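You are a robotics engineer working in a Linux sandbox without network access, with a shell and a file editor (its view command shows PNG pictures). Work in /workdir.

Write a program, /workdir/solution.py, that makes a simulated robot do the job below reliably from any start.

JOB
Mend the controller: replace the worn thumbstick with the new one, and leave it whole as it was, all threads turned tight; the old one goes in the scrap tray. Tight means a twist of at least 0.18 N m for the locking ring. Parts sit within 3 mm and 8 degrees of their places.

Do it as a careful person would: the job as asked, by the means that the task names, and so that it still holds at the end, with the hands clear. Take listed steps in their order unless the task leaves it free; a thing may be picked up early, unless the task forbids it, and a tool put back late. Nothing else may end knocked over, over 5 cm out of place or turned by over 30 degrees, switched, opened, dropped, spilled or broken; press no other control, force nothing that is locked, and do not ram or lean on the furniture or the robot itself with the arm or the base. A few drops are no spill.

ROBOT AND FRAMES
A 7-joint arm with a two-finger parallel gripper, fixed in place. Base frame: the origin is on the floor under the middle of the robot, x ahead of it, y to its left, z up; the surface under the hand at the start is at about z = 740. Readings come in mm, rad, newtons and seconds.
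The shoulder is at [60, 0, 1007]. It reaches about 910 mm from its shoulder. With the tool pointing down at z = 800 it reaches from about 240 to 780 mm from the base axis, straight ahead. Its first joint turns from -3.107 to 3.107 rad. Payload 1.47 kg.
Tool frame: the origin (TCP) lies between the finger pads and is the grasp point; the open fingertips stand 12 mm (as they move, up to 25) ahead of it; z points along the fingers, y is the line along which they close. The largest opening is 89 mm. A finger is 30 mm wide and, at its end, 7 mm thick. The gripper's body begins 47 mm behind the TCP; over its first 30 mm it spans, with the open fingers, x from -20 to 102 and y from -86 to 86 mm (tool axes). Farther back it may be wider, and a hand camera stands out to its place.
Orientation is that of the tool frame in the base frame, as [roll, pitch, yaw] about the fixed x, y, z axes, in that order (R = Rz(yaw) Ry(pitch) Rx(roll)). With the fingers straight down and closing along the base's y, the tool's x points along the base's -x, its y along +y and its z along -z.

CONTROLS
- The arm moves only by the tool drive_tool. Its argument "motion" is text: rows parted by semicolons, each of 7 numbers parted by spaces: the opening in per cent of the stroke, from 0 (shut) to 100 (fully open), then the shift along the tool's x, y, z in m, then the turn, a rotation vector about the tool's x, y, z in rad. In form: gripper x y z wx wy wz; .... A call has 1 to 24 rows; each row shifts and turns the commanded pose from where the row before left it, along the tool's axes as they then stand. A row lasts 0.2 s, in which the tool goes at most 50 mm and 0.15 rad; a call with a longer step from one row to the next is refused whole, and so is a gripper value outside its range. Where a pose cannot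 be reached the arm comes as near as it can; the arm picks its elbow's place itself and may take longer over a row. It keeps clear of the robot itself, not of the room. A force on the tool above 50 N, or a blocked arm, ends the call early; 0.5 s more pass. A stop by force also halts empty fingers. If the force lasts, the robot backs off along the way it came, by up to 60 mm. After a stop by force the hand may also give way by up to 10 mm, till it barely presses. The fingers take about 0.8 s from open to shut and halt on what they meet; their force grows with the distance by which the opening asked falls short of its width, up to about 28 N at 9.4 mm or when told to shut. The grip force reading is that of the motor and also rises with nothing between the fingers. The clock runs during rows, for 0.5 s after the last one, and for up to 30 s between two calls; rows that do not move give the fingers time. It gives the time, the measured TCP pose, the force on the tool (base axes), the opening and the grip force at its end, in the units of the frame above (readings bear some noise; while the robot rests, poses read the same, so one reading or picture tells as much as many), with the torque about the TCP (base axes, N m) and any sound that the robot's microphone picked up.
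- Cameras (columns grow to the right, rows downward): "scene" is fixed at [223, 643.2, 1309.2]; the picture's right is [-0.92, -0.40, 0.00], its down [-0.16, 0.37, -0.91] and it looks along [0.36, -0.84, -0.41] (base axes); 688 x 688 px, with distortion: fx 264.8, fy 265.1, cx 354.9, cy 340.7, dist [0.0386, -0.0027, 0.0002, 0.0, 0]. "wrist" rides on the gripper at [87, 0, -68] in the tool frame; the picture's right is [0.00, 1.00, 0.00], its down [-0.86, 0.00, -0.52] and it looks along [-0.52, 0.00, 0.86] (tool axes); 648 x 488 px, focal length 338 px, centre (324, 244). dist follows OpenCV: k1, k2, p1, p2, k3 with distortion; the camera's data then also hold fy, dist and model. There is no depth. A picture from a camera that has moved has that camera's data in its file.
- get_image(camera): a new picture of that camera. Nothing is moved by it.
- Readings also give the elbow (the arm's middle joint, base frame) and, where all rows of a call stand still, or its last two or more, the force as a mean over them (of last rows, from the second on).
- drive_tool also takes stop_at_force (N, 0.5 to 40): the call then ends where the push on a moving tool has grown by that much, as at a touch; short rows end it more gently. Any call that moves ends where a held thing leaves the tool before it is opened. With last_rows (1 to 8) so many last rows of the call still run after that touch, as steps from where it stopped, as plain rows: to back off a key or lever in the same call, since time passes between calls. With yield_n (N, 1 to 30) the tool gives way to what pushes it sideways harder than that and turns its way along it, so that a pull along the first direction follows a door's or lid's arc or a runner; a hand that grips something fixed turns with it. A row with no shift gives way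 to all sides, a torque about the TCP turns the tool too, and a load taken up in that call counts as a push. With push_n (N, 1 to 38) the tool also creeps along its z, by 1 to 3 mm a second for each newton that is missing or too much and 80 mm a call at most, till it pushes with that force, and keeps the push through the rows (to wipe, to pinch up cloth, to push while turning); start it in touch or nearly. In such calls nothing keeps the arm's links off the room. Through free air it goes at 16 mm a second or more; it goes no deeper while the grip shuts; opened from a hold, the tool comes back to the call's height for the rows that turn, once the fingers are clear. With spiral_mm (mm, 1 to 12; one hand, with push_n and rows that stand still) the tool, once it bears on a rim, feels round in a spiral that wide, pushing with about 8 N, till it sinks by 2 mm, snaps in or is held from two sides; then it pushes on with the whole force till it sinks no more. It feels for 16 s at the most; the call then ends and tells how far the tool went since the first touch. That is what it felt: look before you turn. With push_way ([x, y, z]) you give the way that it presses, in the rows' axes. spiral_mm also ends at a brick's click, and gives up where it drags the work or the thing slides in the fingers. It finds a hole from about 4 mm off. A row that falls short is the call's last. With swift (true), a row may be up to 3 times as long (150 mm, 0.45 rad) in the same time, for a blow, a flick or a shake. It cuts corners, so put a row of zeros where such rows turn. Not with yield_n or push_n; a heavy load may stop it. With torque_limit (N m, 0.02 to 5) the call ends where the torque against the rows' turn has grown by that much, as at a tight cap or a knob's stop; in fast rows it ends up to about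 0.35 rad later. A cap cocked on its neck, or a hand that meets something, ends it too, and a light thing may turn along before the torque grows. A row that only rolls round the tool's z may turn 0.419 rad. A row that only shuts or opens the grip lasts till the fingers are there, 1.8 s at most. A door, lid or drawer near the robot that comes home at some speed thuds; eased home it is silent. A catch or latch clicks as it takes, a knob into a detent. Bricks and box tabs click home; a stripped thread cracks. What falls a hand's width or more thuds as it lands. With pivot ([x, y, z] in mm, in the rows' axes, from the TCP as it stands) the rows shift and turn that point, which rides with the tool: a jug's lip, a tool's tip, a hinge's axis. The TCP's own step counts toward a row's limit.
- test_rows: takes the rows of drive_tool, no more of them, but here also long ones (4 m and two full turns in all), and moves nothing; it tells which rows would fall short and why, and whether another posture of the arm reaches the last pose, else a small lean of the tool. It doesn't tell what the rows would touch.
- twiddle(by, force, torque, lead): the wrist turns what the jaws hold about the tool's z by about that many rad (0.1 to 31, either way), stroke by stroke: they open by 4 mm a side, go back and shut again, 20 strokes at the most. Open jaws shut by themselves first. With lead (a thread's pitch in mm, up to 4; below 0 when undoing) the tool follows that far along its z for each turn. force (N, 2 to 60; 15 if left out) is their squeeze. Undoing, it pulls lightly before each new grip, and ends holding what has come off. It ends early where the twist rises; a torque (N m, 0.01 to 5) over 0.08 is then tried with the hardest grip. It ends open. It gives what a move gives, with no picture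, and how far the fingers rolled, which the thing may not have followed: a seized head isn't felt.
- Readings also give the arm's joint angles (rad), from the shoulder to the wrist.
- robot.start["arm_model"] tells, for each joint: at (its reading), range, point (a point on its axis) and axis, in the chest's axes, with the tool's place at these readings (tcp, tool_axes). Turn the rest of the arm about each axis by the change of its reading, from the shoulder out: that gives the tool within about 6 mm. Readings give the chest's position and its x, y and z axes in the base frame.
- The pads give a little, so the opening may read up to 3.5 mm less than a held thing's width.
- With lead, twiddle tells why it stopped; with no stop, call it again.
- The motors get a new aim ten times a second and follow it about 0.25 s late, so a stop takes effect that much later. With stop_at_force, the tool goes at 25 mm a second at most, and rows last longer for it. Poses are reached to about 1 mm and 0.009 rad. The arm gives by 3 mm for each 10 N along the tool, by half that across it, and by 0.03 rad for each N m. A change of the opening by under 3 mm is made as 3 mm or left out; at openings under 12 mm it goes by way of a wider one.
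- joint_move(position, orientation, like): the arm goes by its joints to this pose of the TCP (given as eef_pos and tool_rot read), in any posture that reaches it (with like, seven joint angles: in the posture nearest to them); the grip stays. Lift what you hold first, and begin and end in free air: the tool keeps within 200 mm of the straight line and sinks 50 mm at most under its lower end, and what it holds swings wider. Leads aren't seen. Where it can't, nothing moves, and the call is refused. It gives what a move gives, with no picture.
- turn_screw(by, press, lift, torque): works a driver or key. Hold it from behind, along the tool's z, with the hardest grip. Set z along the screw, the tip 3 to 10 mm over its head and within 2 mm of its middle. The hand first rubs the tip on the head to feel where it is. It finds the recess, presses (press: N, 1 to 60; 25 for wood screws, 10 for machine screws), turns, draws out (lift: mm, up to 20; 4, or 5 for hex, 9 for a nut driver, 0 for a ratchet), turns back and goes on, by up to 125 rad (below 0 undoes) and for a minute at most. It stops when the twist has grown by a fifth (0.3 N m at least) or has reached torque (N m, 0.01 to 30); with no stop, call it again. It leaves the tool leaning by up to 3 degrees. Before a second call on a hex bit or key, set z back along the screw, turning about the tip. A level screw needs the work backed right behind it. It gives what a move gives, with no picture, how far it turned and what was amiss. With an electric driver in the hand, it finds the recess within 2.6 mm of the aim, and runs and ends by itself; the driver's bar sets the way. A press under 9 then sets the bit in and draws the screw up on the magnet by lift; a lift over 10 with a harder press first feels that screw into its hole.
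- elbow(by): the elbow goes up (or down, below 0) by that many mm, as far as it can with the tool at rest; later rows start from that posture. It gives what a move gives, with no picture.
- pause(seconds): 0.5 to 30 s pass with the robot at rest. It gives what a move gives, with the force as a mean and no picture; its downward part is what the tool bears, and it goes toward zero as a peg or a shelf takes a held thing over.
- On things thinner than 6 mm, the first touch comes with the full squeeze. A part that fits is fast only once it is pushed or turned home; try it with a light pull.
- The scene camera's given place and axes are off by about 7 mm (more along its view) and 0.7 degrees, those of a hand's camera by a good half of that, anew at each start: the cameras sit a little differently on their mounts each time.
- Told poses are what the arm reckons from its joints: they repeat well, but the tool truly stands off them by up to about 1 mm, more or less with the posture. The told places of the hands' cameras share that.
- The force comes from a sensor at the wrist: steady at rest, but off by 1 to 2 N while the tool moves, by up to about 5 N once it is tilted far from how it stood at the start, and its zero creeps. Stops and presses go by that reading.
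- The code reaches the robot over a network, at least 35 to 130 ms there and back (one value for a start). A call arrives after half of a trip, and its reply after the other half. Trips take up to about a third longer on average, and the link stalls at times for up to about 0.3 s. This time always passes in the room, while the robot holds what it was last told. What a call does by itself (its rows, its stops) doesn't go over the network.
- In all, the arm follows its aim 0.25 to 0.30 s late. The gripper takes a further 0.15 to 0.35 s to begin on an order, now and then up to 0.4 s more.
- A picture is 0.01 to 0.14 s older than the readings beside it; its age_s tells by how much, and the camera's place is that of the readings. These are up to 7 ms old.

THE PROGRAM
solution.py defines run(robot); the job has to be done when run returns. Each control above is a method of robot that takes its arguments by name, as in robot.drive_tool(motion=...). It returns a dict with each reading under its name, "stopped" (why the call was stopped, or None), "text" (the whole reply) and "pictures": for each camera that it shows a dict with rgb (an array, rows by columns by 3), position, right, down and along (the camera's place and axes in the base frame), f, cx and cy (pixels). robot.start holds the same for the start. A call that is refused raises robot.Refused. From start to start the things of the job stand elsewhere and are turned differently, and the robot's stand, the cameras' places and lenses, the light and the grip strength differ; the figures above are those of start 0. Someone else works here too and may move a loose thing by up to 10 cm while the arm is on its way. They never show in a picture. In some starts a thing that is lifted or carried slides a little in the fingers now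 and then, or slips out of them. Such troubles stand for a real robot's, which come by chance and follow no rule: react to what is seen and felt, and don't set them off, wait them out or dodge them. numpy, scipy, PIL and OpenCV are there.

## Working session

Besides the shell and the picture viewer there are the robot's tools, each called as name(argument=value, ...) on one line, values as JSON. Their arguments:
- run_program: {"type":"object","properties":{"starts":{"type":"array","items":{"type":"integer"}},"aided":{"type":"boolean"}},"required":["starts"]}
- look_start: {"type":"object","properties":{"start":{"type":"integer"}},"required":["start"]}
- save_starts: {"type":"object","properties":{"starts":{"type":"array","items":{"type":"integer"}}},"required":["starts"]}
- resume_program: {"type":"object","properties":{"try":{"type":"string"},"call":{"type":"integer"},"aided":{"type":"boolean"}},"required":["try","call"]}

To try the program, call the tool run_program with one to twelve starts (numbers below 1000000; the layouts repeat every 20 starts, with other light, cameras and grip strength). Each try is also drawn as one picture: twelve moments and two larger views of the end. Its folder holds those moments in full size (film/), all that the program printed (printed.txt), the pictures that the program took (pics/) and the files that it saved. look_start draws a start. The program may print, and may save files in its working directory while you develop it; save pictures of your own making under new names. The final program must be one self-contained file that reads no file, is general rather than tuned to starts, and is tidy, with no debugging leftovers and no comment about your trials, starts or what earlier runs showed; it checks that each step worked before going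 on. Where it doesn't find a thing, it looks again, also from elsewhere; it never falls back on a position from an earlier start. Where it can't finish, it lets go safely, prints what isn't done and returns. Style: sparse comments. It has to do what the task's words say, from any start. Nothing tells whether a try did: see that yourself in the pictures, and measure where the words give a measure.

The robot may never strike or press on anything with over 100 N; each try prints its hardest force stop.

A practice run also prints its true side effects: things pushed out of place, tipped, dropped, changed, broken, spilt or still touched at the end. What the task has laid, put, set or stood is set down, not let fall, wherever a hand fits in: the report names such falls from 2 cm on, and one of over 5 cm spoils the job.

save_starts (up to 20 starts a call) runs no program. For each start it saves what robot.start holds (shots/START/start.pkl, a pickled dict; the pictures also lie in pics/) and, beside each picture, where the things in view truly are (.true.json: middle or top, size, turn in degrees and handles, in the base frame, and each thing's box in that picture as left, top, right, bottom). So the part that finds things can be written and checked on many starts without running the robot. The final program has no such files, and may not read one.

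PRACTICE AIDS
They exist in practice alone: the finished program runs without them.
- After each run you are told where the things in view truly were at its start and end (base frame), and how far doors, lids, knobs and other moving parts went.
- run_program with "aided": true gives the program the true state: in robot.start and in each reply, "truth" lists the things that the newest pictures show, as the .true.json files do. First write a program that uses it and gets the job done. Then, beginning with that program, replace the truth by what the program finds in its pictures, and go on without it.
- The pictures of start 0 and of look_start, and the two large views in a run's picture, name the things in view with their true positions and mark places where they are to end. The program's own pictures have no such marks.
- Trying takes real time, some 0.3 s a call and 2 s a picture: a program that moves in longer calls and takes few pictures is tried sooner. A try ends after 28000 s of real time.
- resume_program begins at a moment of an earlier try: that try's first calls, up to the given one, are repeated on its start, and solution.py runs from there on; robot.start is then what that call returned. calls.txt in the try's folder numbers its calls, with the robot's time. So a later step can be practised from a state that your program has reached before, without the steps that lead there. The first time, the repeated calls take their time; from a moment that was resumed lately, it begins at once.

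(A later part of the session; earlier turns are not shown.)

View /workdir/pics/w.png

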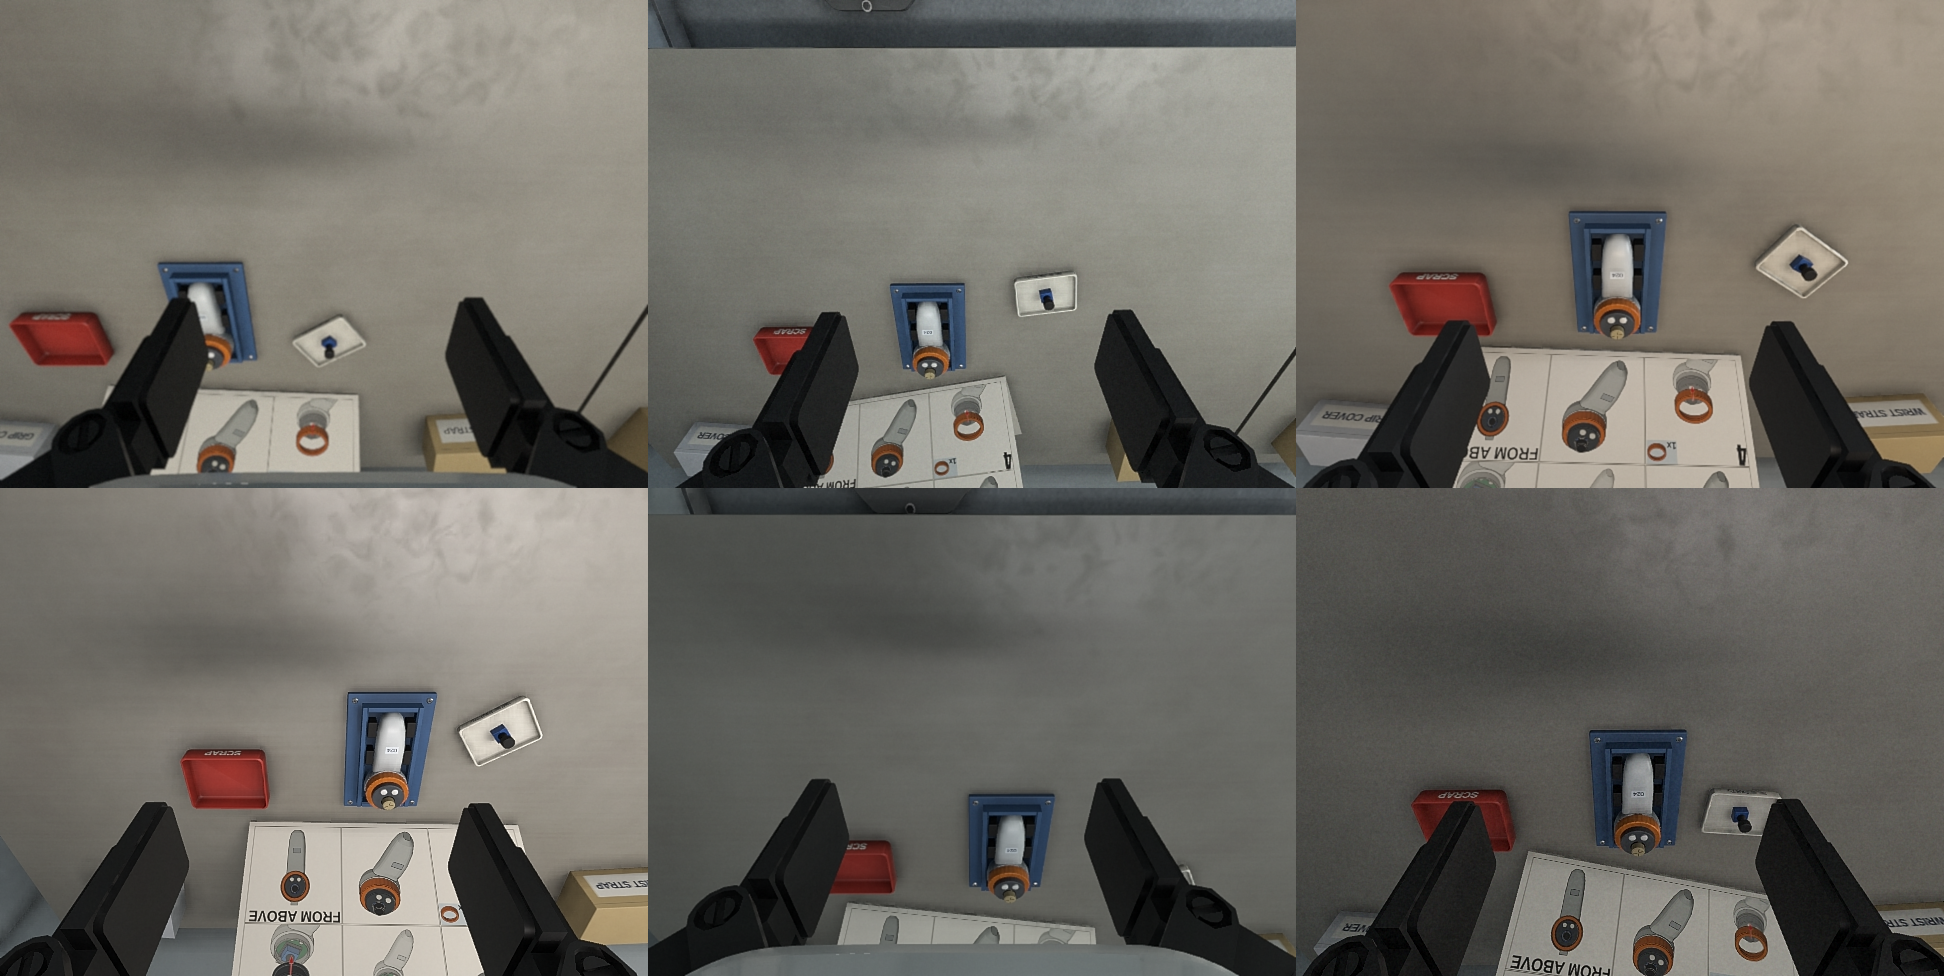

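```bash
cd /workdir; python3 -c "
import pickle,json,numpy as np
from scipy.spatial.transform import Rotation as Ro
np.set_printoptions(precision=3,suppress=True)
for s in range(20):
    d=pickle.load(open(f'shots/{s}/start.pkl','rb'))
    R=Ro.from_euler('xyz',d['tool_rot']).as_matrix(); p=d['pictures']['wrist']
    print(s,R.T@(p['position']-d['eef_pos']),R.T@p['along'],R.T@p['right'],p['f'],p['cx'],p['cy'],p['rgb'].shape,d['chest position'],d['joint angles'])
"
mkdir -p dev; cat > dev/base.py <<'EOF'
import numpy as np, cv2, time
from scipy.spatial.transform import Rotation as Ro

def down(yaw=0.0):
    return Ro.from_euler('xyz', [np.pi, 0, np.pi + yaw]).as_matrix()

class Arm:
    def __init__(self, robot):
        self.r = robot
        self.last = robot.start
        self.p = np.array(robot.start['eef_pos'], float)
        self.R = Ro.from_euler('xyz', robot.start['tool_rot']).as_matrix()
        self.g = min(100, robot.start['gripper_width'] / 0.888)
    def meas(self):
        return np.array(self.last['eef_pos'], float), Ro.from_euler('xyz', self.last['tool_rot']).as_matrix()
    def note(self, res, tag=''):
        self.last = res
        print(tag, {k: res.get(k) for k in ('time','eef_pos','tool_rot','ft_force','ft_torque','gripper_width','grasp_force','stopped')})
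        return res
    def go(self, p=None, R=None, g=None, step=40, rstep=0.13, tail=0, tag='go', **kw):
        p0, R0 = self.meas()
        p = p0 if p is None else np.array(p, float)
        R = R0 if R is None else R
        if g is not None: self.g = g
        rv = Ro.from_matrix(R0.T @ R).as_rotvec()
        n = max(1, int(np.ceil(max(np.linalg.norm(p - p0) / step, np.linalg.norm(rv) / rstep))))
        rows = []
        Rc = R0
        for i in range(n):
            d = Rc.T @ (p - p0) / n / 1000
            rows.append([self.g, *d, *(rv / n)])
            Rc = Rc @ Ro.from_rotvec(rv / n).as_matrix()
        rows += [[self.g, 0, 0, 0, 0, 0, 0]] * tail
        for i in range(0, len(rows), 24):
            res = self.note(self.r.drive_tool(motion='; '.join(' '.join('%.6f' % v for v in r) for r in rows[i:i+24]), **kw), tag)
            if res['stopped']: break
        return res
    def pic(self, cam='wrist'):
        return self.r.get_image(camera=cam)['pictures'][cam]
EOF
cat > dev/e1.py <<'EOF'
def run(robot):
    a = Arm(robot)
    T = {t['name']: t for t in robot.start['truth'] if 'centre' in t}
    c = np.array(T['locking ring']['centre'])
    s = np.array(T['new thumbstick']['centre'])
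    R = Ro.from_euler('y', -0.45).as_matrix() @ down()
    r = a.go([c[0]-10, c[1]-30, 1000], R)
    print(r['text']); print(r.keys()); print(r['pictures'].keys())
    a.pic()
    for dy in (-140, -30, 80):
        a.go([c[0]+70, c[1]+dy, 950], R); a.pic()
    a.go([c[0], c[1], 950], down())
    a.go([c[0], c[1], 830], down()); a.pic()
    a.go([c[0], c[1], 830], down(1.57)); a.pic()
    a.go([c[0], c[1], 830], down(0));
    a.go([c[0], c[1], 830], down(-1.57)); a.pic()
    a.go([c[0], c[1], 860], down(0));
    a.go([s[0], s[1], 860], down(0)); a.pic()
    a.go([s[0], s[1], 790], down(0)); a.pic()
    a.go([s[0], s[1], 790], down(1.57)); a.pic()
    a.go([s[0], s[1], 790], down(0)); 
    a.go([s[0], s[1], 790], down(-1.57)); a.pic()
    a.go([s[0], s[1], 900], down(0)); 
EOF
cat dev/base.py dev/e1.py > solution.py
```

```text
0 [ 86.5    -0.324 -67.8  ] [-0.516  0.     0.857] [-0.001  1.    -0.001] 338.2 324.0 244.0 (488, 648, 3) [-0.0, -0.1, 1007.1] [-0.529, 0.017, -0.065, 1.874, 0.002, 1.248, 2.546]
1 [ 86.499  -0.295 -67.601] [-0.518 -0.001  0.855] [0.    1.    0.001] 338.2 324.0 244.0 (488, 648, 3) [0.2, 0.1, 1007.1] [0.792, 0.021, 0.045, 1.84, 0.0, 1.278, -2.304]
2 [ 86.6    -0.279 -67.7  ] [-0.518  0.001  0.856] [ 0.001  1.    -0.001] 338.2 324.0 244.0 (488, 648, 3) [-0.2, 0.1, 1006.9] [0.754, -0.218, -0.054, 1.997, -0.012, 1.363, -2.438]
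3 [ 86.2    -0.463 -67.7  ] [-0.517  0.001  0.856] [ 0.002  1.    -0.   ] 338.2 324.0 244.0 (488, 648, 3) [-0.0, 0.0, 1006.9] [1.131, -0.276, -0.552, 2.122, -0.15, 1.258, -2.499]
4 [ 86.8    -0.476 -67.9  ] [-0.516  0.001  0.857] [ 0.001  1.    -0.   ] 338.2 324.0 244.0 (488, 648, 3) [0.1, -0.0, 1007.0] [-0.684, -0.323, 0.124, 1.984, 0.038, 1.478, 2.571]
5 [ 86.699  -0.678 -67.8  ] [-0.518  0.002  0.855] [ 0.002  1.    -0.002] 338.2 324.0 244.0 (488, 648, 3) [-0.0, 0.0, 1006.8] [1.588, -0.705, -1.03, 1.998, -0.588, 1.557, -2.447]
6 [ 86.4    -0.159 -67.7  ] [-0.517  0.001  0.856] [ 0.002  1.    -0.   ] 338.2 324.0 244.0 (488, 648, 3) [-0.0, -0.2, 1007.0] [0.935, -0.229, 0.014, 2.018, 0.003, 1.353, -2.192]
7 [ 86.8     0.211 -68.   ] [-0.516  0.     0.857] [-0.  1. -0.] 338.2 324.0 244.0 (488, 648, 3) [0.0, 0.1, 1007.1] [-0.763, -0.251, 0.286, 1.953, 0.072, 1.429, 2.648]
8 [ 86.899  -0.53  -68.001] [-0.517  0.     0.856] [-0.  1. -0.] 338.2 324.0 244.0 (488, 648, 3) [0.0, -0.0, 1007.0] [-1.478, -0.771, 0.74, 2.105, 0.492, 1.651, 2.286]
9 [ 87.001  -0.321 -67.5  ] [-0.518 -0.002  0.855] [-0.001  1.     0.002] 338.2 324.0 244.0 (488, 648, 3) [0.1, 0.0, 1007.1] [1.435, -0.789, -0.744, 2.1, -0.504, 1.665, -2.335]
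10 [ 86.564  -0.305 -68.173] [-0.516 -0.002  0.857] [-0.003  1.     0.001] 338.2 324.0 244.0 (488, 648, 3) [0.0, -0.0, 1007.0] [0.867, 0.009, 0.037, 1.798, 0.0, 1.335, -2.236]
11 [ 86.3    -0.005 -67.9  ] [-0.518  0.     0.855] [-0.001  1.    -0.001] 338.2 324.0 244.0 (488, 648, 3) [-0.1, -0.1, 1006.9] [0.944, -0.248, -0.34, 2.002, -0.084, 1.375, -2.512]
12 [ 88.57   -0.191 -65.077] [-0.517  0.003  0.856] [ 0.003  1.    -0.001] 338.2 324.0 244.0 (488, 648, 3) [-0.1, -0.0, 1006.9] [1.031, -0.613, -0.454, 2.461, -0.269, 1.255, -2.403]
13 [ 86.9     0.089 -67.9  ] [-0.518  0.     0.855] [-0.001  1.    -0.001] 338.2 324.0 244.0 (488, 648, 3) [-0.1, 0.2, 1006.9] [1.63, -0.632, -1.044, 2.171, -0.55, 1.358, -2.328]
14 [ 86.435   0.11  -67.627] [-0.517  0.     0.856] [ 0.  1. -0.] 338.2 324.0 244.0 (488, 648, 3) [0.1, 0.1, 1007.1] [-1.676, -0.815, 1.052, 2.009, 0.682, 1.607, 2.37]
15 [ 86.9     0.066 -68.   ] [-0.517  0.     0.856] [-0.001  1.    -0.   ] 338.2 324.0 244.0 (488, 648, 3) [-0.1, -0.1, 1007.2] [-0.859, -0.188, 0.435, 1.934, 0.08, 1.381, 2.695]
16 [ 87.036  -0.343 -67.726] [-0.517  0.     0.856] [-0.  1. -0.] 338.2 324.0 244.0 (488, 648, 3) [-0.1, -0.0, 1006.9] [0.581, 0.026, 0.075, 1.871, -0.003, 1.248, -2.484]
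17 [ 86.935  -0.075 -67.627] [-0.518 -0.001  0.855] [-0.     1.     0.001] 338.2 324.0 244.0 (488, 648, 3) [0.0, 0.1, 1007.0] [0.604, 0.019, 0.04, 1.796, 0.003, 1.325, -2.494]
18 [ 85.23   -0.403 -64.729] [-0.519  0.001  0.855] [ 0.001  1.    -0.   ] 338.2 324.0 244.0 (488, 648, 3) [0.0, 0.0, 1007.1] [-1.735, -0.759, 1.042, 1.986, 0.637, 1.597, 2.318]
19 [ 86.5     0.079 -67.8  ] [-0.516 -0.001  0.857] [-0.001  1.     0.001] 338.2 324.0 244.0 (488, 648, 3) [-0.1, -0.0, 1006.9] [1.208, -0.805, -0.707, 2.231, -0.487, 1.578, -2.471]
```

run_program(starts=[0], aided=true)

```text
start 0: the program ran to its end; ended at 34 s after 27 calls; force stops 0; side effects: none; picture: runs/002_start0/film.png
truly, at the start (base frame, mm): new thumbstick middle [528.0, 260.0, 759.0], turned -98.0 degrees; face plate middle [625.0, 150.0, 784.0], turned -90.0 degrees; locking ring middle [625.0, 150.0, 777.0], turned -90.0 degrees; worn thumbstick middle [630.0, 150.0, 785.0], turned -90.0 degrees; scrap tray top [625.0, -70.0, 744.0], turned -90.0 degrees; scrap tray middle [625.0, -70.0, 752.0], turned -90.0 degrees
truly, at the end (base frame, mm): new thumbstick middle [528.0, 260.0, 759.0], turned -98.0 degrees; face plate middle [625.0, 150.0, 784.0], turned -90.0 degrees; locking ring middle [625.0, 150.0, 777.0], turned -90.0 degrees; scrap tray top [625.0, -70.0, 744.0], turned -90.0 degrees; spares tray middle [528.0, 260.0, 746.0], turned -104.0 degrees; controller body middle [587.0, 150.0, 763.0], turned -90.0 degrees; leaflet middle [859.0, 93.0, 873.0], turned -96.0 degrees; scrap tray middle [625.0, -70.0, 752.0], turned -90.0 degrees
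'eef_pos': [624.6, 151.2, 949.9], 'tool_rot': [3.142, 0.007, -3.14], 'ft_force': [0.0, 0.3, 0.2], 'ft_torque': [-0.02, -0.01, 0.0], 'gripper_width': 88.8, 'grasp_force': 0.1, 'stopped': None}
go {'time': 11.8, 'eef_pos': [624.7, 148.2, 829.7], 'tool_rot': [-3.14, -0.003, -3.141], 'ft_force': [-0.1, -0.1, -0.1], 'ft_torque': [0.02, -0.02, 0.01], 'gripper_width': 88.8, 'grasp_force': 0.1, 'stopped': None}
go {'time': 15.3, 'eef_pos': [624.5, 150.1, 829.5], 'tool_rot': [3.14, 0.0, -1.574], 'ft_force': [-0.1, 0.1, 0.0], 'ft_torque': [-0.01, 0.0, 0.01], 'gripper_width': 88.8, 'grasp_force': 0.1, 'stopped': None}
go {'time': 18.7, 'eef_pos': [625.0, 149.9, 829.8], 'tool_rot': [3.142, 0.004, -3.14], 'ft_force': [-0.1, 0.1, 0.0], 'ft_torque': [-0.02, -0.01, 0.0], 'gripper_width': 88.8, 'grasp_force': 0.0, 'stopped': None}
go {'time': 20.4, 'eef_pos': [623.6, 149.7, 829.5], 'tool_rot': [3.136, 0.0, 2.784], 'ft_force': [0.1, -0.1, -0.2], 'ft_torque': [0.01, 0.02, 0.0], 'gripper_width': 88.8, 'grasp_force': 0.1, 'stopped': None}
go {'time': 21.8, 'eef_pos': [625.0, 149.3, 860.5], 'tool_rot': [-3.141, 0.004, -3.134], 'ft_force': [0.0, 0.1, 0.0], 'ft_torque': [-0.01, 0.0, 0.0], 'gripper_width': 88.8, 'grasp_force': 0.1, 'stopped': None}
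go {'time': 23.2, 'eef_pos': [528.1, 260.5, 859.8], 'tool_rot': [-3.138, 0.0, 3.14], 'ft_force': [0.0, -0.2, 0.2], 'ft_torque': [0.02, 0.0, 0.01], 'gripper_width': 88.8, 'grasp_force': 0.0, 'stopped': None}
go {'time': 24.4, 'eef_pos': [527.5, 261.1, 789.9], 'tool_rot': [-3.14, -0.005, -3.141], 'ft_force': [0.1, -0.1, 0.1], 'ft_torque': [0.02, 0.02, 0.01], 'gripper_width': 88.8, 'grasp_force': 0.0, 'stopped': None}
go {'time': 27.8, 'eef_pos': [528.9, 259.6, 790.1], 'tool_rot': [3.138, 0.003, -1.569], 'ft_force': [0.0, 0.0, 0.0], 'ft_torque': [0.01, 0.01, 0.0], 'gripper_width': 88.8, 'grasp_force': 0.1, 'stopped': None}
go {'time': 31.1, 'eef_pos': [527.8, 259.8, 790.4], 'tool_rot': [3.14, 0.004, 3.138], 'ft_force': [-0.1, 0.2, 0.2], 'ft_torque': [-0.02, -0.01, 0.0], 'gripper_width': 88.8, 'grasp_force': 0.0, 'stopped': None}
go {'time': 32.2, 'eef_pos': [527.8, 260.0, 790.4], 'tool_rot': [3.14, 0.002, 2.96], 'ft_force': [0.0, 0.1, 0.2], 'ft_torque': [-0.02, 0.01, 0.0], 'gripper_width': 88.8, 'grasp_force': 0.1, 'stopped': None}
go {'time': 34.4, 'eef_pos': [527.4, 260.7, 899.4], 'tool_rot': [3.141, 0.004, -3.14], 'ft_force': [-0.1, 0.2, 0.2], 'ft_torque': [-0.03, -0.02, 0.0], 'gripper_width': 88.8, 'grasp_force': 0.0, 'stopped': None}
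```

```bash
cd /workdir; ls -R runs/002_start0; head -30 runs/002_start0/printed.txt; cat runs/002_start0/calls.txt | cut -c1-200
```

```text
runs/002_start0:
calls.txt
film
film.png
pics
printed.txt
solution.py

runs/002_start0/film:
00_0s.png
01_5s.png
02_5s.png
03_11s.png
04_11s.png
05_19s.png
06_19s.png
07_24s.png
08_24s.png
09_31s.png
10_31s.png
11_34s.png

runs/002_start0/pics:
000_scene.json
000_scene.png
000_wrist.json
000_wrist.png
002_wrist.json
002_wrist.png
005_wrist.json
005_wrist.png
007_wrist.json
007_wrist.png
009_wrist.json
009_wrist.png
013_wrist.json
013_wrist.png
015_wrist.json
015_wrist.png
019_wrist.json
019_wrist.png
022_wrist.json
022_wrist.png
025_wrist.json
025_wrist.png
027_wrist.json
027_wrist.png
031_wrist.json
031_wrist.png
go {'time': 3.7, 'eef_pos': [615.7, 118.7, 1000.0], 'tool_rot': [-3.138, 0.447, 3.142], 'ft_force': [1.1, 1.0, 0.7], 'ft_torque': [-0.14, 0.2, -0.07], 'gripper_width': 88.8, 'grasp_force': 0.1, 'stopped': None}
time: 3.7
eef_pos: [615.7, 118.7, 1000.0]
tool_rot: [-3.138, 0.447, 3.142]
ft_force: [1.1, 1.0, 0.7]
ft_torque: [-0.14, 0.2, -0.07]
gripper_width: 88.8
grasp_force: 0.1
joint angles: [-1.47, -0.374, 1.606, 2.056, 0.454, 0.663, 3.063]
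elbow: [100.8, 113.0, 1279.0]
joints allow a turn about the tool's z of: [0.349, -6.283]
chest position: [-0.0, -0.1, 1007.1]
chest axes: [[1.0, 0.0, 0.0], [0.0, 1.0, 0.0], [0.0, 0.0, 1.0]]
dict_keys(['stopped', 'text', 'time', 'eef_pos', 'tool_rot', 'ft_force', 'ft_torque', 'gripper_width', 'grasp_force', 'joint angles', 'elbow', "joints allow a turn about the tool's z of", 'chest position', 'chest axes', 'truth', 'pictures'])
dict_keys([])
go {'time': 5.3, 'eef_pos': [695.0, 10.5, 949.8], 'tool_rot': [-3.14, 0.449, 3.142], 'ft_force': [1.4, 1.3, 0.7], 'ft_torque': [-0.18, 0.22, -0.09], 'gripper_width': 88.8, 'grasp_force': 0.1, 'stopped': None}
go {'time': 6.8, 'eef_pos': [694.7, 120.4, 950.4], 'tool_rot': [3.135, 0.449, 3.137], 'ft_force': [1.1, 1.2, 0.8], 'ft_torque': [-0.15, 0.2, -0.07], 'gripper_width': 88.8, 'grasp_force': 0.0, 'stopped': None}
go {'time': 9.0, 'eef_pos': [694.9, 230.3, 950.4], 'tool_rot': [3.141, 0.452, -3.138], 'ft_force': [1.2, 1.1, 0.7], 'ft_torque': [-0.15, 0.22, -0.07], 'gripper_width': 88.8, 'grasp_force': 0.0, 'stopped': None}
go {'time': 10.6, 'eef_pos': [624.6, 151.2, 949.9], 'tool_rot': [3.142, 0.007, -3.14], 'ft_force': [0.0, 0.3, 0.2], 'ft_torque': [-0.02, -0.01, 0.0], 'gripper_width': 88.8, 'grasp_force': 0.1, 'stopped': None}
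go {'time': 11.8, 'eef_pos': [624.7, 148.2, 829.7], 'tool_rot': [-3.14, -0.003, -3.141], 'ft_force': [-0.1, -0.1, -0.1], 'ft_torque': [0.02, -0.02, 0.01], 'gripper_width': 88.8, 'grasp_force': 0.1, 'stopped': None}
go {'time': 15.3, 'eef_pos': [624.5, 150.1, 829.5], 'tool_rot': [3.14, 0.0, -1.574], 'ft_force': [-0.1, 0.1, 0.0], 'ft_torque': [-0.01, 0.0, 0.01], 'gripper_width': 88.8, 'grasp_force': 0.1, 'stopped': None}
go {'time': 18.7, 'eef_pos': [625.0, 149.9, 829.8], 'tool_rot': [3.142, 0.004, -3.14], 'ft_force': [-0.1, 0.1, 0.0], 'ft_torque': [-0.02, -0.01, 0.0], 'gripper_width': 88.8, 'grasp_force': 0.0, 'stopped': None}
go {'time': 20.4, 'eef_pos': [623.6, 149.7, 829.5], 'tool_rot': [3.136, 0.0, 2.784], 'ft_force': [0.1, -0.1, -0.2], 'ft_torque': [0.01, 0.02, 0.0], 'gripper_width': 88.8, 'grasp_force': 0.1, 'stopped': None}
go {'time': 21.8, 'eef_pos': [625.0, 149.3, 860.5], 'tool_rot': [-3.141, 0.004, -3.134], 'ft_force': [0.0, 0.1, 0.0], 'ft_torque': [-0.01, 0.0, 0.0], 'gripper_width': 88.8, 'grasp_force': 0.1, 'stopped': None}
go {'time': 23.2, 'eef_pos': [528.1, 260.5, 859.8], 'tool_rot': [-3.138, 0.0, 3.14], 'ft_force': [0.0, -0.2, 0.2], 'ft_torque': [0.02, 0.0, 0.01], 'gripper_width': 88.8, 'grasp_force': 0.0, 'stopped': None}
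go {'time': 24.4, 'eef_pos': [527.5, 261.1, 789.9], 'tool_rot': [-3.14, -0.005, -3.141], 'ft_force': [0.1, -0.1, 0.1], 'ft_torque': [0.02, 0.02, 0.01], 'gripper_width': 88.8, 'grasp_force': 0.0, 'stopped': None}
go {'time': 27.8, 'eef_pos': [528.9, 259.6, 790.1], 'tool_rot': [3.138, 0.003, -1.569], 'ft_force': [0.0, 0.0, 0.0], 'ft_torque': [0.01, 0.01, 0.0], 'gripper_width': 88.8, 'grasp_force': 0.1, 'stopped': None}
go {'time': 31.1, 'eef_pos': [527.8, 259.8, 790.4], 'tool_rot': [3.14, 0.004, 3.138], 'ft_force': [-0.1, 0.2, 0.2], 'ft_torque': [-0.02, -0.01, 0.0], 'gripper_width': 88.8, 'grasp_force': 0.0, 'stopped': None}
go {'time': 32.2, 'eef_pos': [527.8, 260.0, 790.4], 'tool_rot': [3.14, 0.002, 2.96], 'ft_force': [0.0, 0.1, 0.2], 'ft_torque': [-0.02, 0.01, 0.0], 'gripper_width': 88.8, 'grasp_force': 0.1, 'stopped': None}
go {'time': 34.4, 'eef_pos': [527.4, 260.7, 899.4], 'tool_rot': [3.141, 0.004, -3.14], 'ft_force': [-0.1, 0.2, 0.2], 'ft_torque': [-0.03, -0.02, 0.0], 'gripper_width': 88.8, 'grasp_force': 0.0, 'stopped': None}
1 3.7 s drive_tool
2 3.8 s get_image
3 5.3 s drive_tool
4 5.4 s get_image
5 6.8 s drive_tool
6 6.9 s get_image
7 9.0 s drive_tool
8 9.1 s get_image
9 10.6 s drive_tool
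10 11.8 s drive_tool
11 11.9 s get_image
12 15.3 s drive_tool
13 15.4 s get_image
14 18.7 s drive_tool
15 20.4 s drive_tool
16 20.5 s get_image
17 21.8 s drive_tool
18 23.2 s drive_tool
19 23.3 s get_image
20 24.4 s drive_tool
21 24.5 s get_image
22 27.8 s drive_tool
23 27.9 s get_image
24 31.1 s drive_tool
25 32.2 s drive_tool
26 32.4 s get_image
27 34.4 s drive_tool
```

View /workdir/runs/002_start0/film.png

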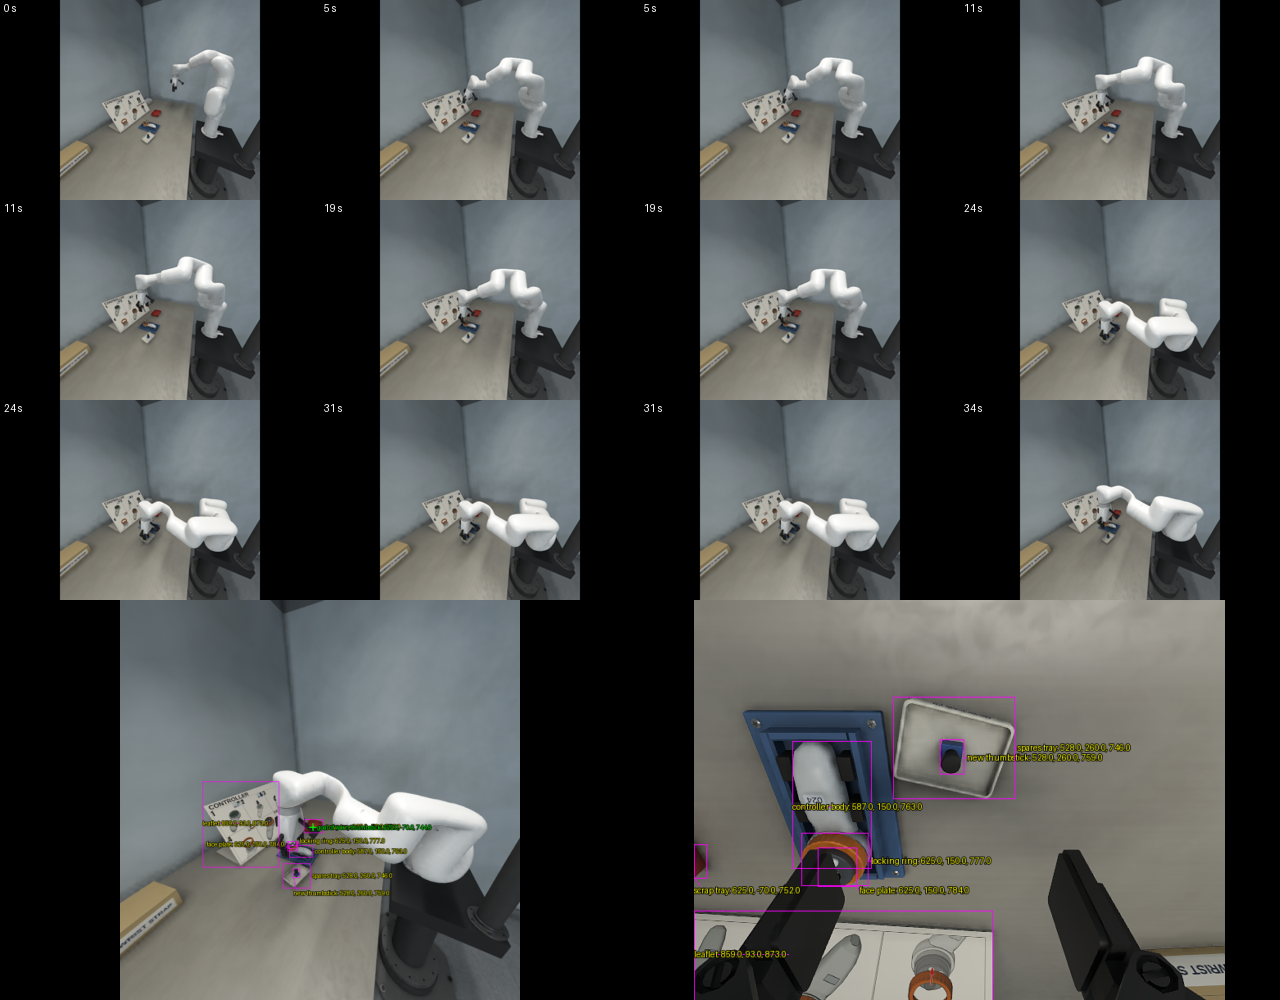

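```bash
cd /workdir; cat > dev/mont.py <<'EOF'
import sys
from PIL import Image
def mont(files, out, cols=2, rot=0, scale=1.0, crop=None):
    ims=[Image.open(f).convert('RGB') for f in files]
    if crop: ims=[i.crop(crop) for i in ims]
    ims=[i.rotate(rot,expand=True).resize((int(i.width*scale),int(i.height*scale)),Image.LANCZOS) for i in ims]
    w=max(i.width for i in ims);h=max(i.height for i in ims)
    W=Image.new('RGB',(w*cols,h*((len(ims)+cols-1)//cols)))
    for k,i in enumerate(ims): W.paste(i,(w*(k%cols),h*(k//cols)))
    W.save(out)
EOF
python3 -c "
import sys; sys.path.insert(0,'dev')
from mont import *
d='runs/002_start0/pics/'
mont([d+f'{k:03d}_wrist.png' for k in (2,5,7,9)],'pics/a.png',2,180,1.5)
mont([d+f'{k:03d}_wrist.png' for k in (13,15,19,25,27,31)],'pics/b.png',3,0,2.2,(184,150,464,400))
"
```

```text
(no output)
```

View /workdir/pics/a.png

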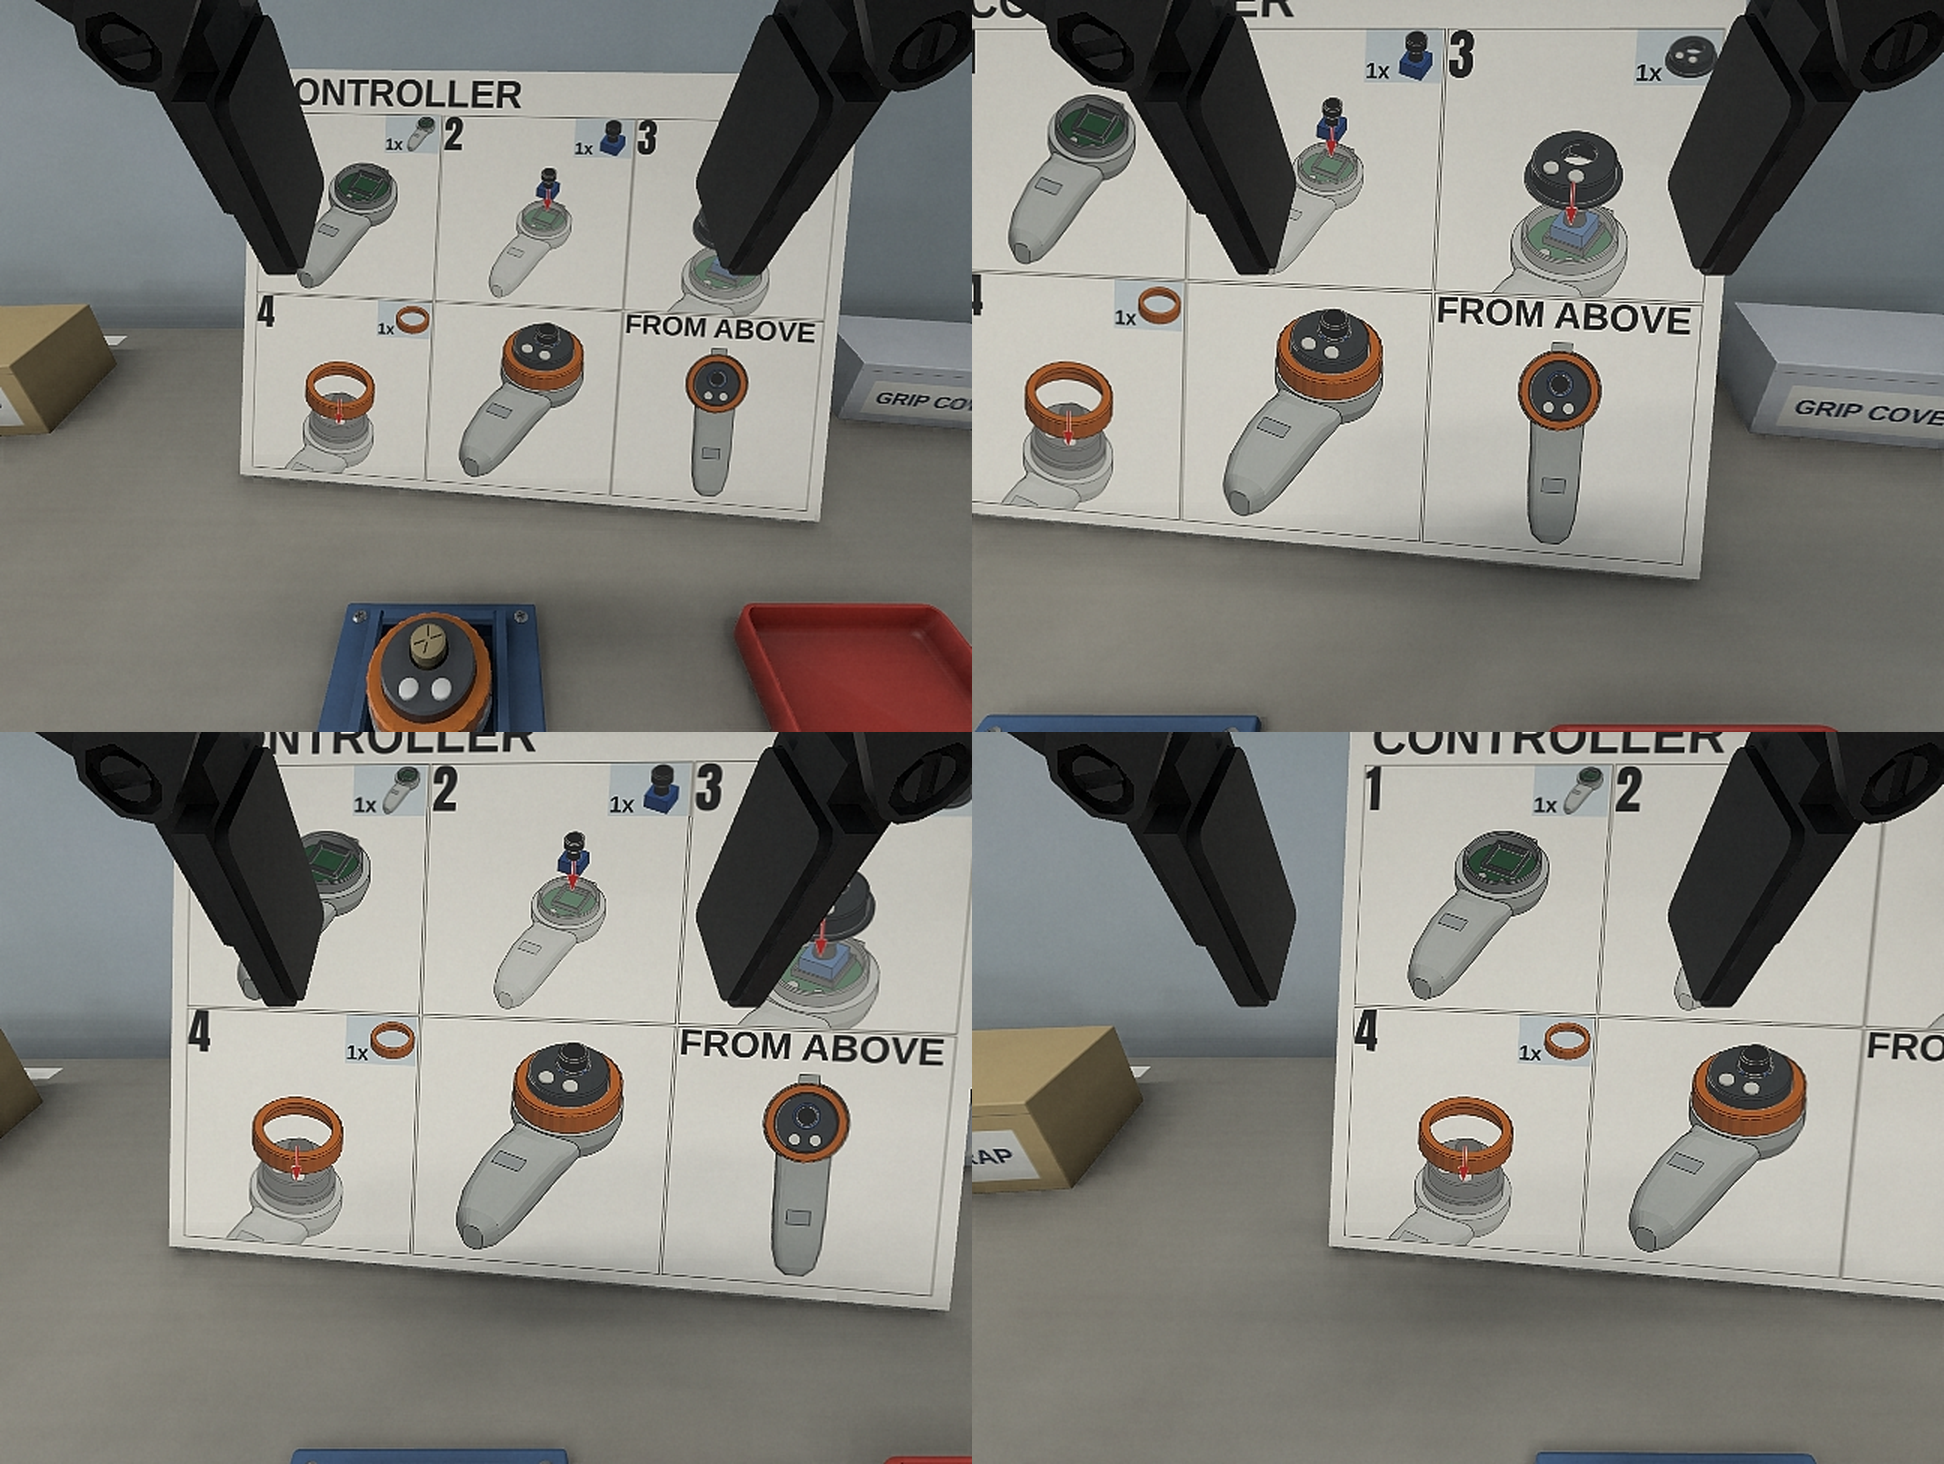

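View /workdir/pics/b.png

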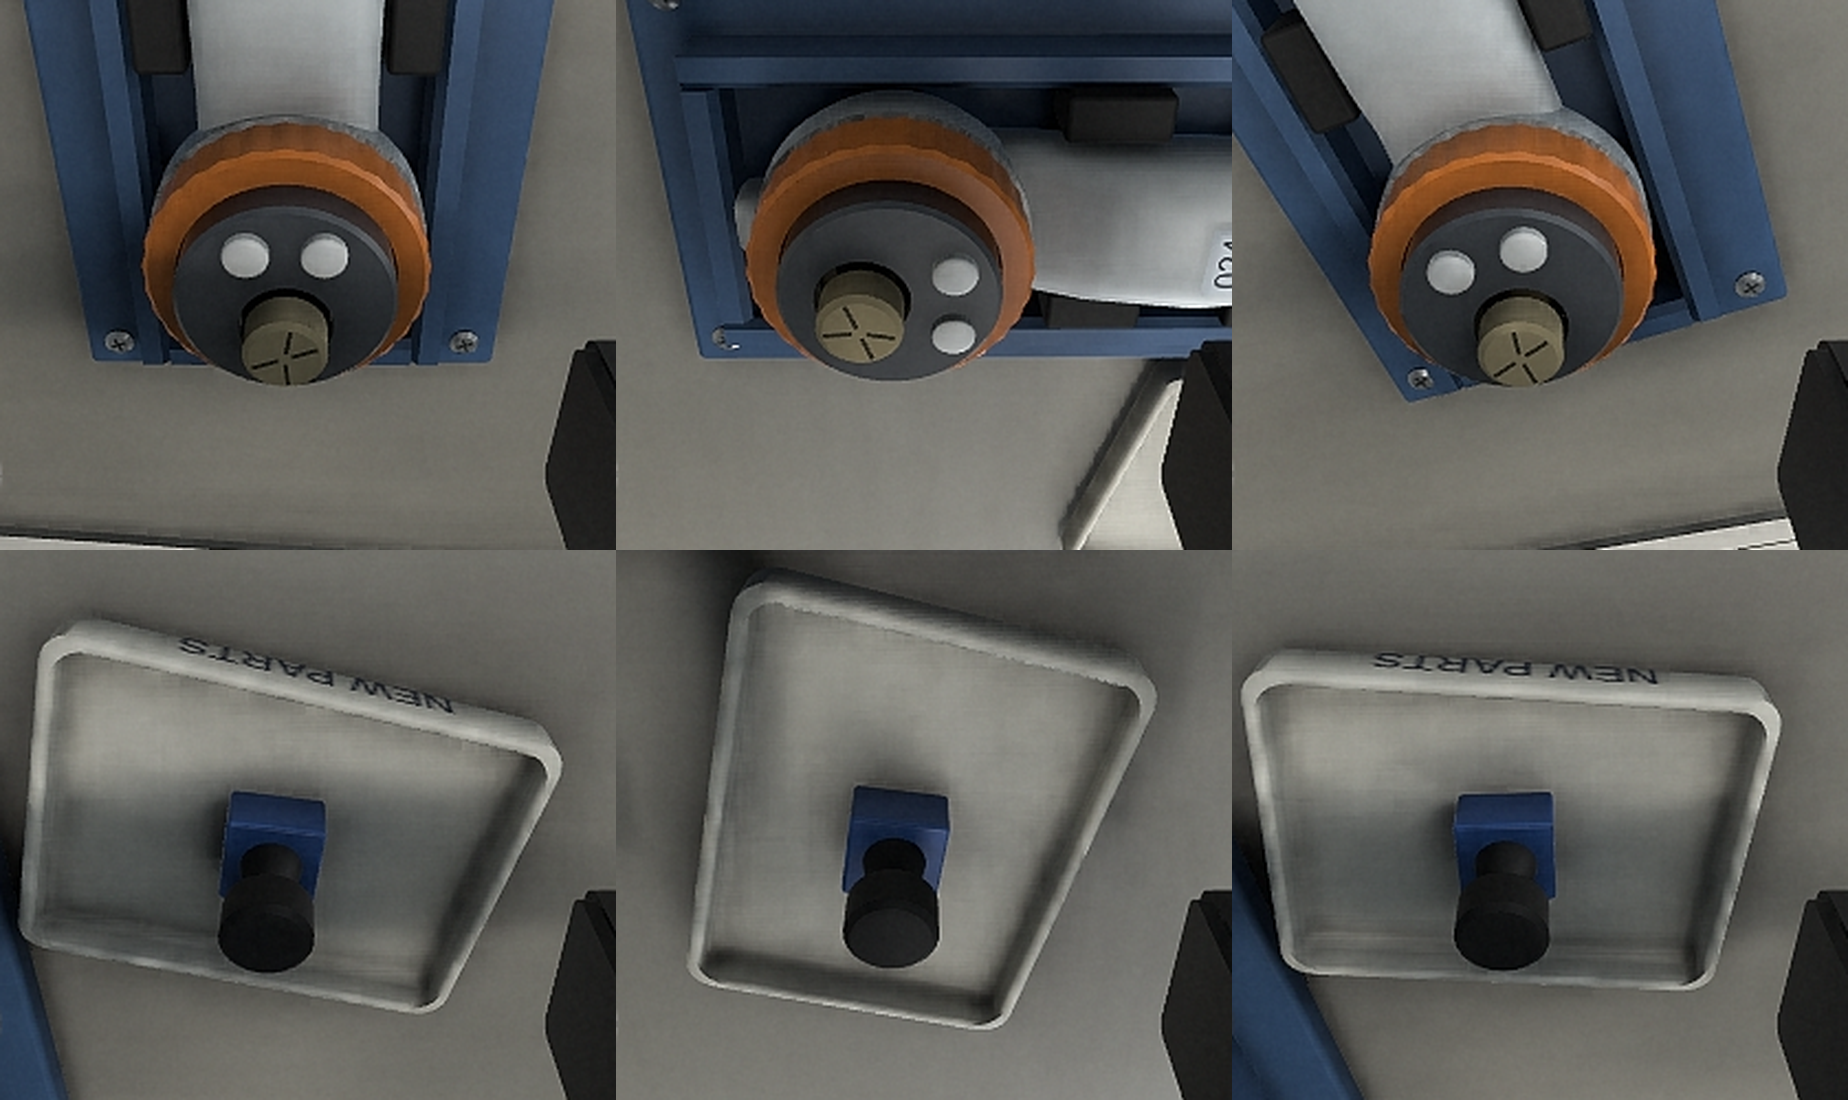

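```bash
cd /workdir; cat > dev/e2.py <<'EOF'
def run(robot):
    a = Arm(robot)
    T = {t['name']: t for t in robot.start['truth'] if 'centre' in t}
    c = np.array(T['locking ring']['centre'])
    az = np.arctan2(c[1], c[0]-60)
    R = down(-np.pi/2)
    r = robot.joint_move(position=[c[0]-50, c[1], 950], orientation=list(Ro.from_matrix(R).as_euler('xyz')), like=[az, 0.3, 0, 1.5, 0, 1.2, az-np.pi/2])
    print(r['text']); a.note(r)
    a.note(robot.pause(seconds=1), 'pause')
    a.go([c[0], c[1], 850], R)
    a.note(robot.pause(seconds=1), 'pause')
    a.note(robot.drive_tool(motion='100 0 0 0 0 0 0'), 'zero')
    for k in range(4):
        a.note(robot.drive_tool(motion='100 0.0003 0 0 0 0 0'), 'x+.3')
    for k in range(4):
        a.note(robot.drive_tool(motion='100 -0.0003 0 0 0 0 0'), 'x-.3')
    for k in range(4):
        a.note(robot.drive_tool(motion='100 0 0.0003 0 0 0 0'), 'y+.3')
    for k in range(4):
        a.note(robot.drive_tool(motion='100 0 -0.0003 0 0 0 0'), 'y-.3')
    for k in range(4):
        a.go([c[0], c[1], 850], R, tag='corr')
    a.pic()
    a.go([c[0], c[1], 815], R); a.pic()
    a.go([c[0], c[1], 815], R); 
    r = a.go([c[0], c[1], 790], R, stop_at_force=5); a.pic()
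    print(r['text'])
    for g in (80, 75):
        a.go(g=g, tail=3); a.pic()
EOF
cat dev/base.py dev/e2.py > solution.py
```

```text
(no output)
```

run_program(starts=[0], aided=true)

```text
start 0: the program ran to its end; ended at 36 s after 35 calls; force stops 0; side effects: hc shell is still touched; picture: runs/003_start0/film.png
truly, at the start (base frame, mm): new thumbstick middle [528.0, 260.0, 759.0], turned -98.0 degrees; face plate middle [625.0, 150.0, 784.0], turned -90.0 degrees; locking ring middle [625.0, 150.0, 777.0], turned -90.0 degrees; worn thumbstick middle [630.0, 150.0, 785.0], turned -90.0 degrees; scrap tray top [625.0, -70.0, 744.0], turned -90.0 degrees; scrap tray middle [625.0, -70.0, 752.0], turned -90.0 degrees
truly, at the end (base frame, mm): new thumbstick middle [528.0, 260.0, 759.0], turned -98.0 degrees; face plate middle [626.0, 150.0, 784.0], turned -90.0 degrees; locking ring middle [626.0, 150.0, 777.0], turned -90.0 degrees; worn thumbstick middle [631.0, 150.0, 785.0], turned -90.0 degrees; scrap tray top [625.0, -70.0, 744.0], turned -90.0 degrees; controller body middle [588.0, 150.0, 763.0], turned -90.0 degrees; spares tray middle [528.0, 260.0, 746.0], turned -104.0 degrees; scrap tray middle [625.0, -70.0, 752.0], turned -90.0 degrees; leaflet middle [859.0, 93.0, 873.0], turned -96.0 degrees
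': [625.0, 150.7, 850.2], 'tool_rot': [-3.141, 0.002, 1.575], 'ft_force': [-0.1, 0.2, 0.0], 'ft_torque': [-0.02, -0.02, 0.0], 'gripper_width': 88.8, 'grasp_force': 0.1, 'stopped': None}
corr {'time': 25.2, 'eef_pos': [625.3, 149.7, 848.9], 'tool_rot': [-3.138, -0.007, 1.574], 'ft_force': [0.0, 0.2, 0.1], 'ft_torque': [-0.03, 0.0, 0.0], 'gripper_width': 88.8, 'grasp_force': 0.0, 'stopped': None}
corr {'time': 26.0, 'eef_pos': [624.4, 149.7, 850.0], 'tool_rot': [3.142, 0.002, 1.567], 'ft_force': [0.0, 0.1, 0.0], 'ft_torque': [0.0, 0.0, 0.0], 'gripper_width': 88.8, 'grasp_force': 0.1, 'stopped': None}
corr {'time': 26.9, 'eef_pos': [625.3, 150.9, 850.4], 'tool_rot': [3.14, 0.002, 1.574], 'ft_force': [-0.2, 0.0, 0.0], 'ft_torque': [0.0, -0.02, 0.0], 'gripper_width': 88.8, 'grasp_force': 0.0, 'stopped': None}
corr {'time': 27.7, 'eef_pos': [624.9, 149.7, 850.3], 'tool_rot': [3.139, 0.002, 1.567], 'ft_force': [0.0, 0.2, -0.1], 'ft_torque': [-0.03, 0.0, 0.0], 'gripper_width': 88.8, 'grasp_force': 0.1, 'stopped': None}
go {'time': 29.0, 'eef_pos': [625.0, 150.0, 814.3], 'tool_rot': [-3.14, 0.0, 1.574], 'ft_force': [-0.2, 0.2, 0.2], 'ft_torque': [-0.03, -0.03, 0.0], 'gripper_width': 88.8, 'grasp_force': 0.1, 'stopped': None}
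go {'time': 29.9, 'eef_pos': [625.3, 150.2, 815.7], 'tool_rot': [-3.14, 0.0, 1.574], 'ft_force': [-0.1, 0.2, 0.0], 'ft_torque': [-0.03, -0.01, 0.0], 'gripper_width': 88.8, 'grasp_force': 0.0, 'stopped': None}
go {'time': 31.6, 'eef_pos': [624.7, 150.2, 789.7], 'tool_rot': [3.137, -0.003, 1.566], 'ft_force': [-0.1, 0.1, 0.2], 'ft_torque': [-0.01, -0.01, 0.0], 'gripper_width': 88.8, 'grasp_force': 0.0, 'stopped': None}
time: 31.6
eef_pos: [624.7, 150.2, 789.7]
tool_rot: [3.137, -0.003, 1.566]
ft_force: [-0.1, 0.1, 0.2]
ft_torque: [-0.01, -0.01, 0.0]
gripper_width: 88.8
grasp_force: 0.0
joint angles: [0.18, 0.597, 0.093, 1.749, -0.072, 0.792, -1.262]
elbow: [263.7, 42.1, 1220.1]
joints allow a turn about the tool's z of: [4.887, -2.269]
chest position: [-0.0, -0.1, 1007.1]
chest axes: [[1.0, 0.0, 0.0], [0.0, 1.0, 0.0], [0.0, 0.0, 1.0]]
go {'time': 33.8, 'eef_pos': [625.8, 150.3, 792.8], 'tool_rot': [3.138, -0.003, 1.566], 'ft_force': [-0.3, 0.0, 4.3], 'ft_torque': [-0.01, 0.18, 0.0], 'gripper_width': 71.5, 'grasp_force': 1.4, 'stopped': None}
go {'time': 35.8, 'eef_pos': [625.9, 150.1, 792.8], 'tool_rot': [3.14, -0.005, 1.567], 'ft_force': [-0.4, 0.0, 4.4], 'ft_torque': [0.0, 0.18, 0.0], 'gripper_width': 66.7, 'grasp_force': 0.7, 'stopped': None}
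```

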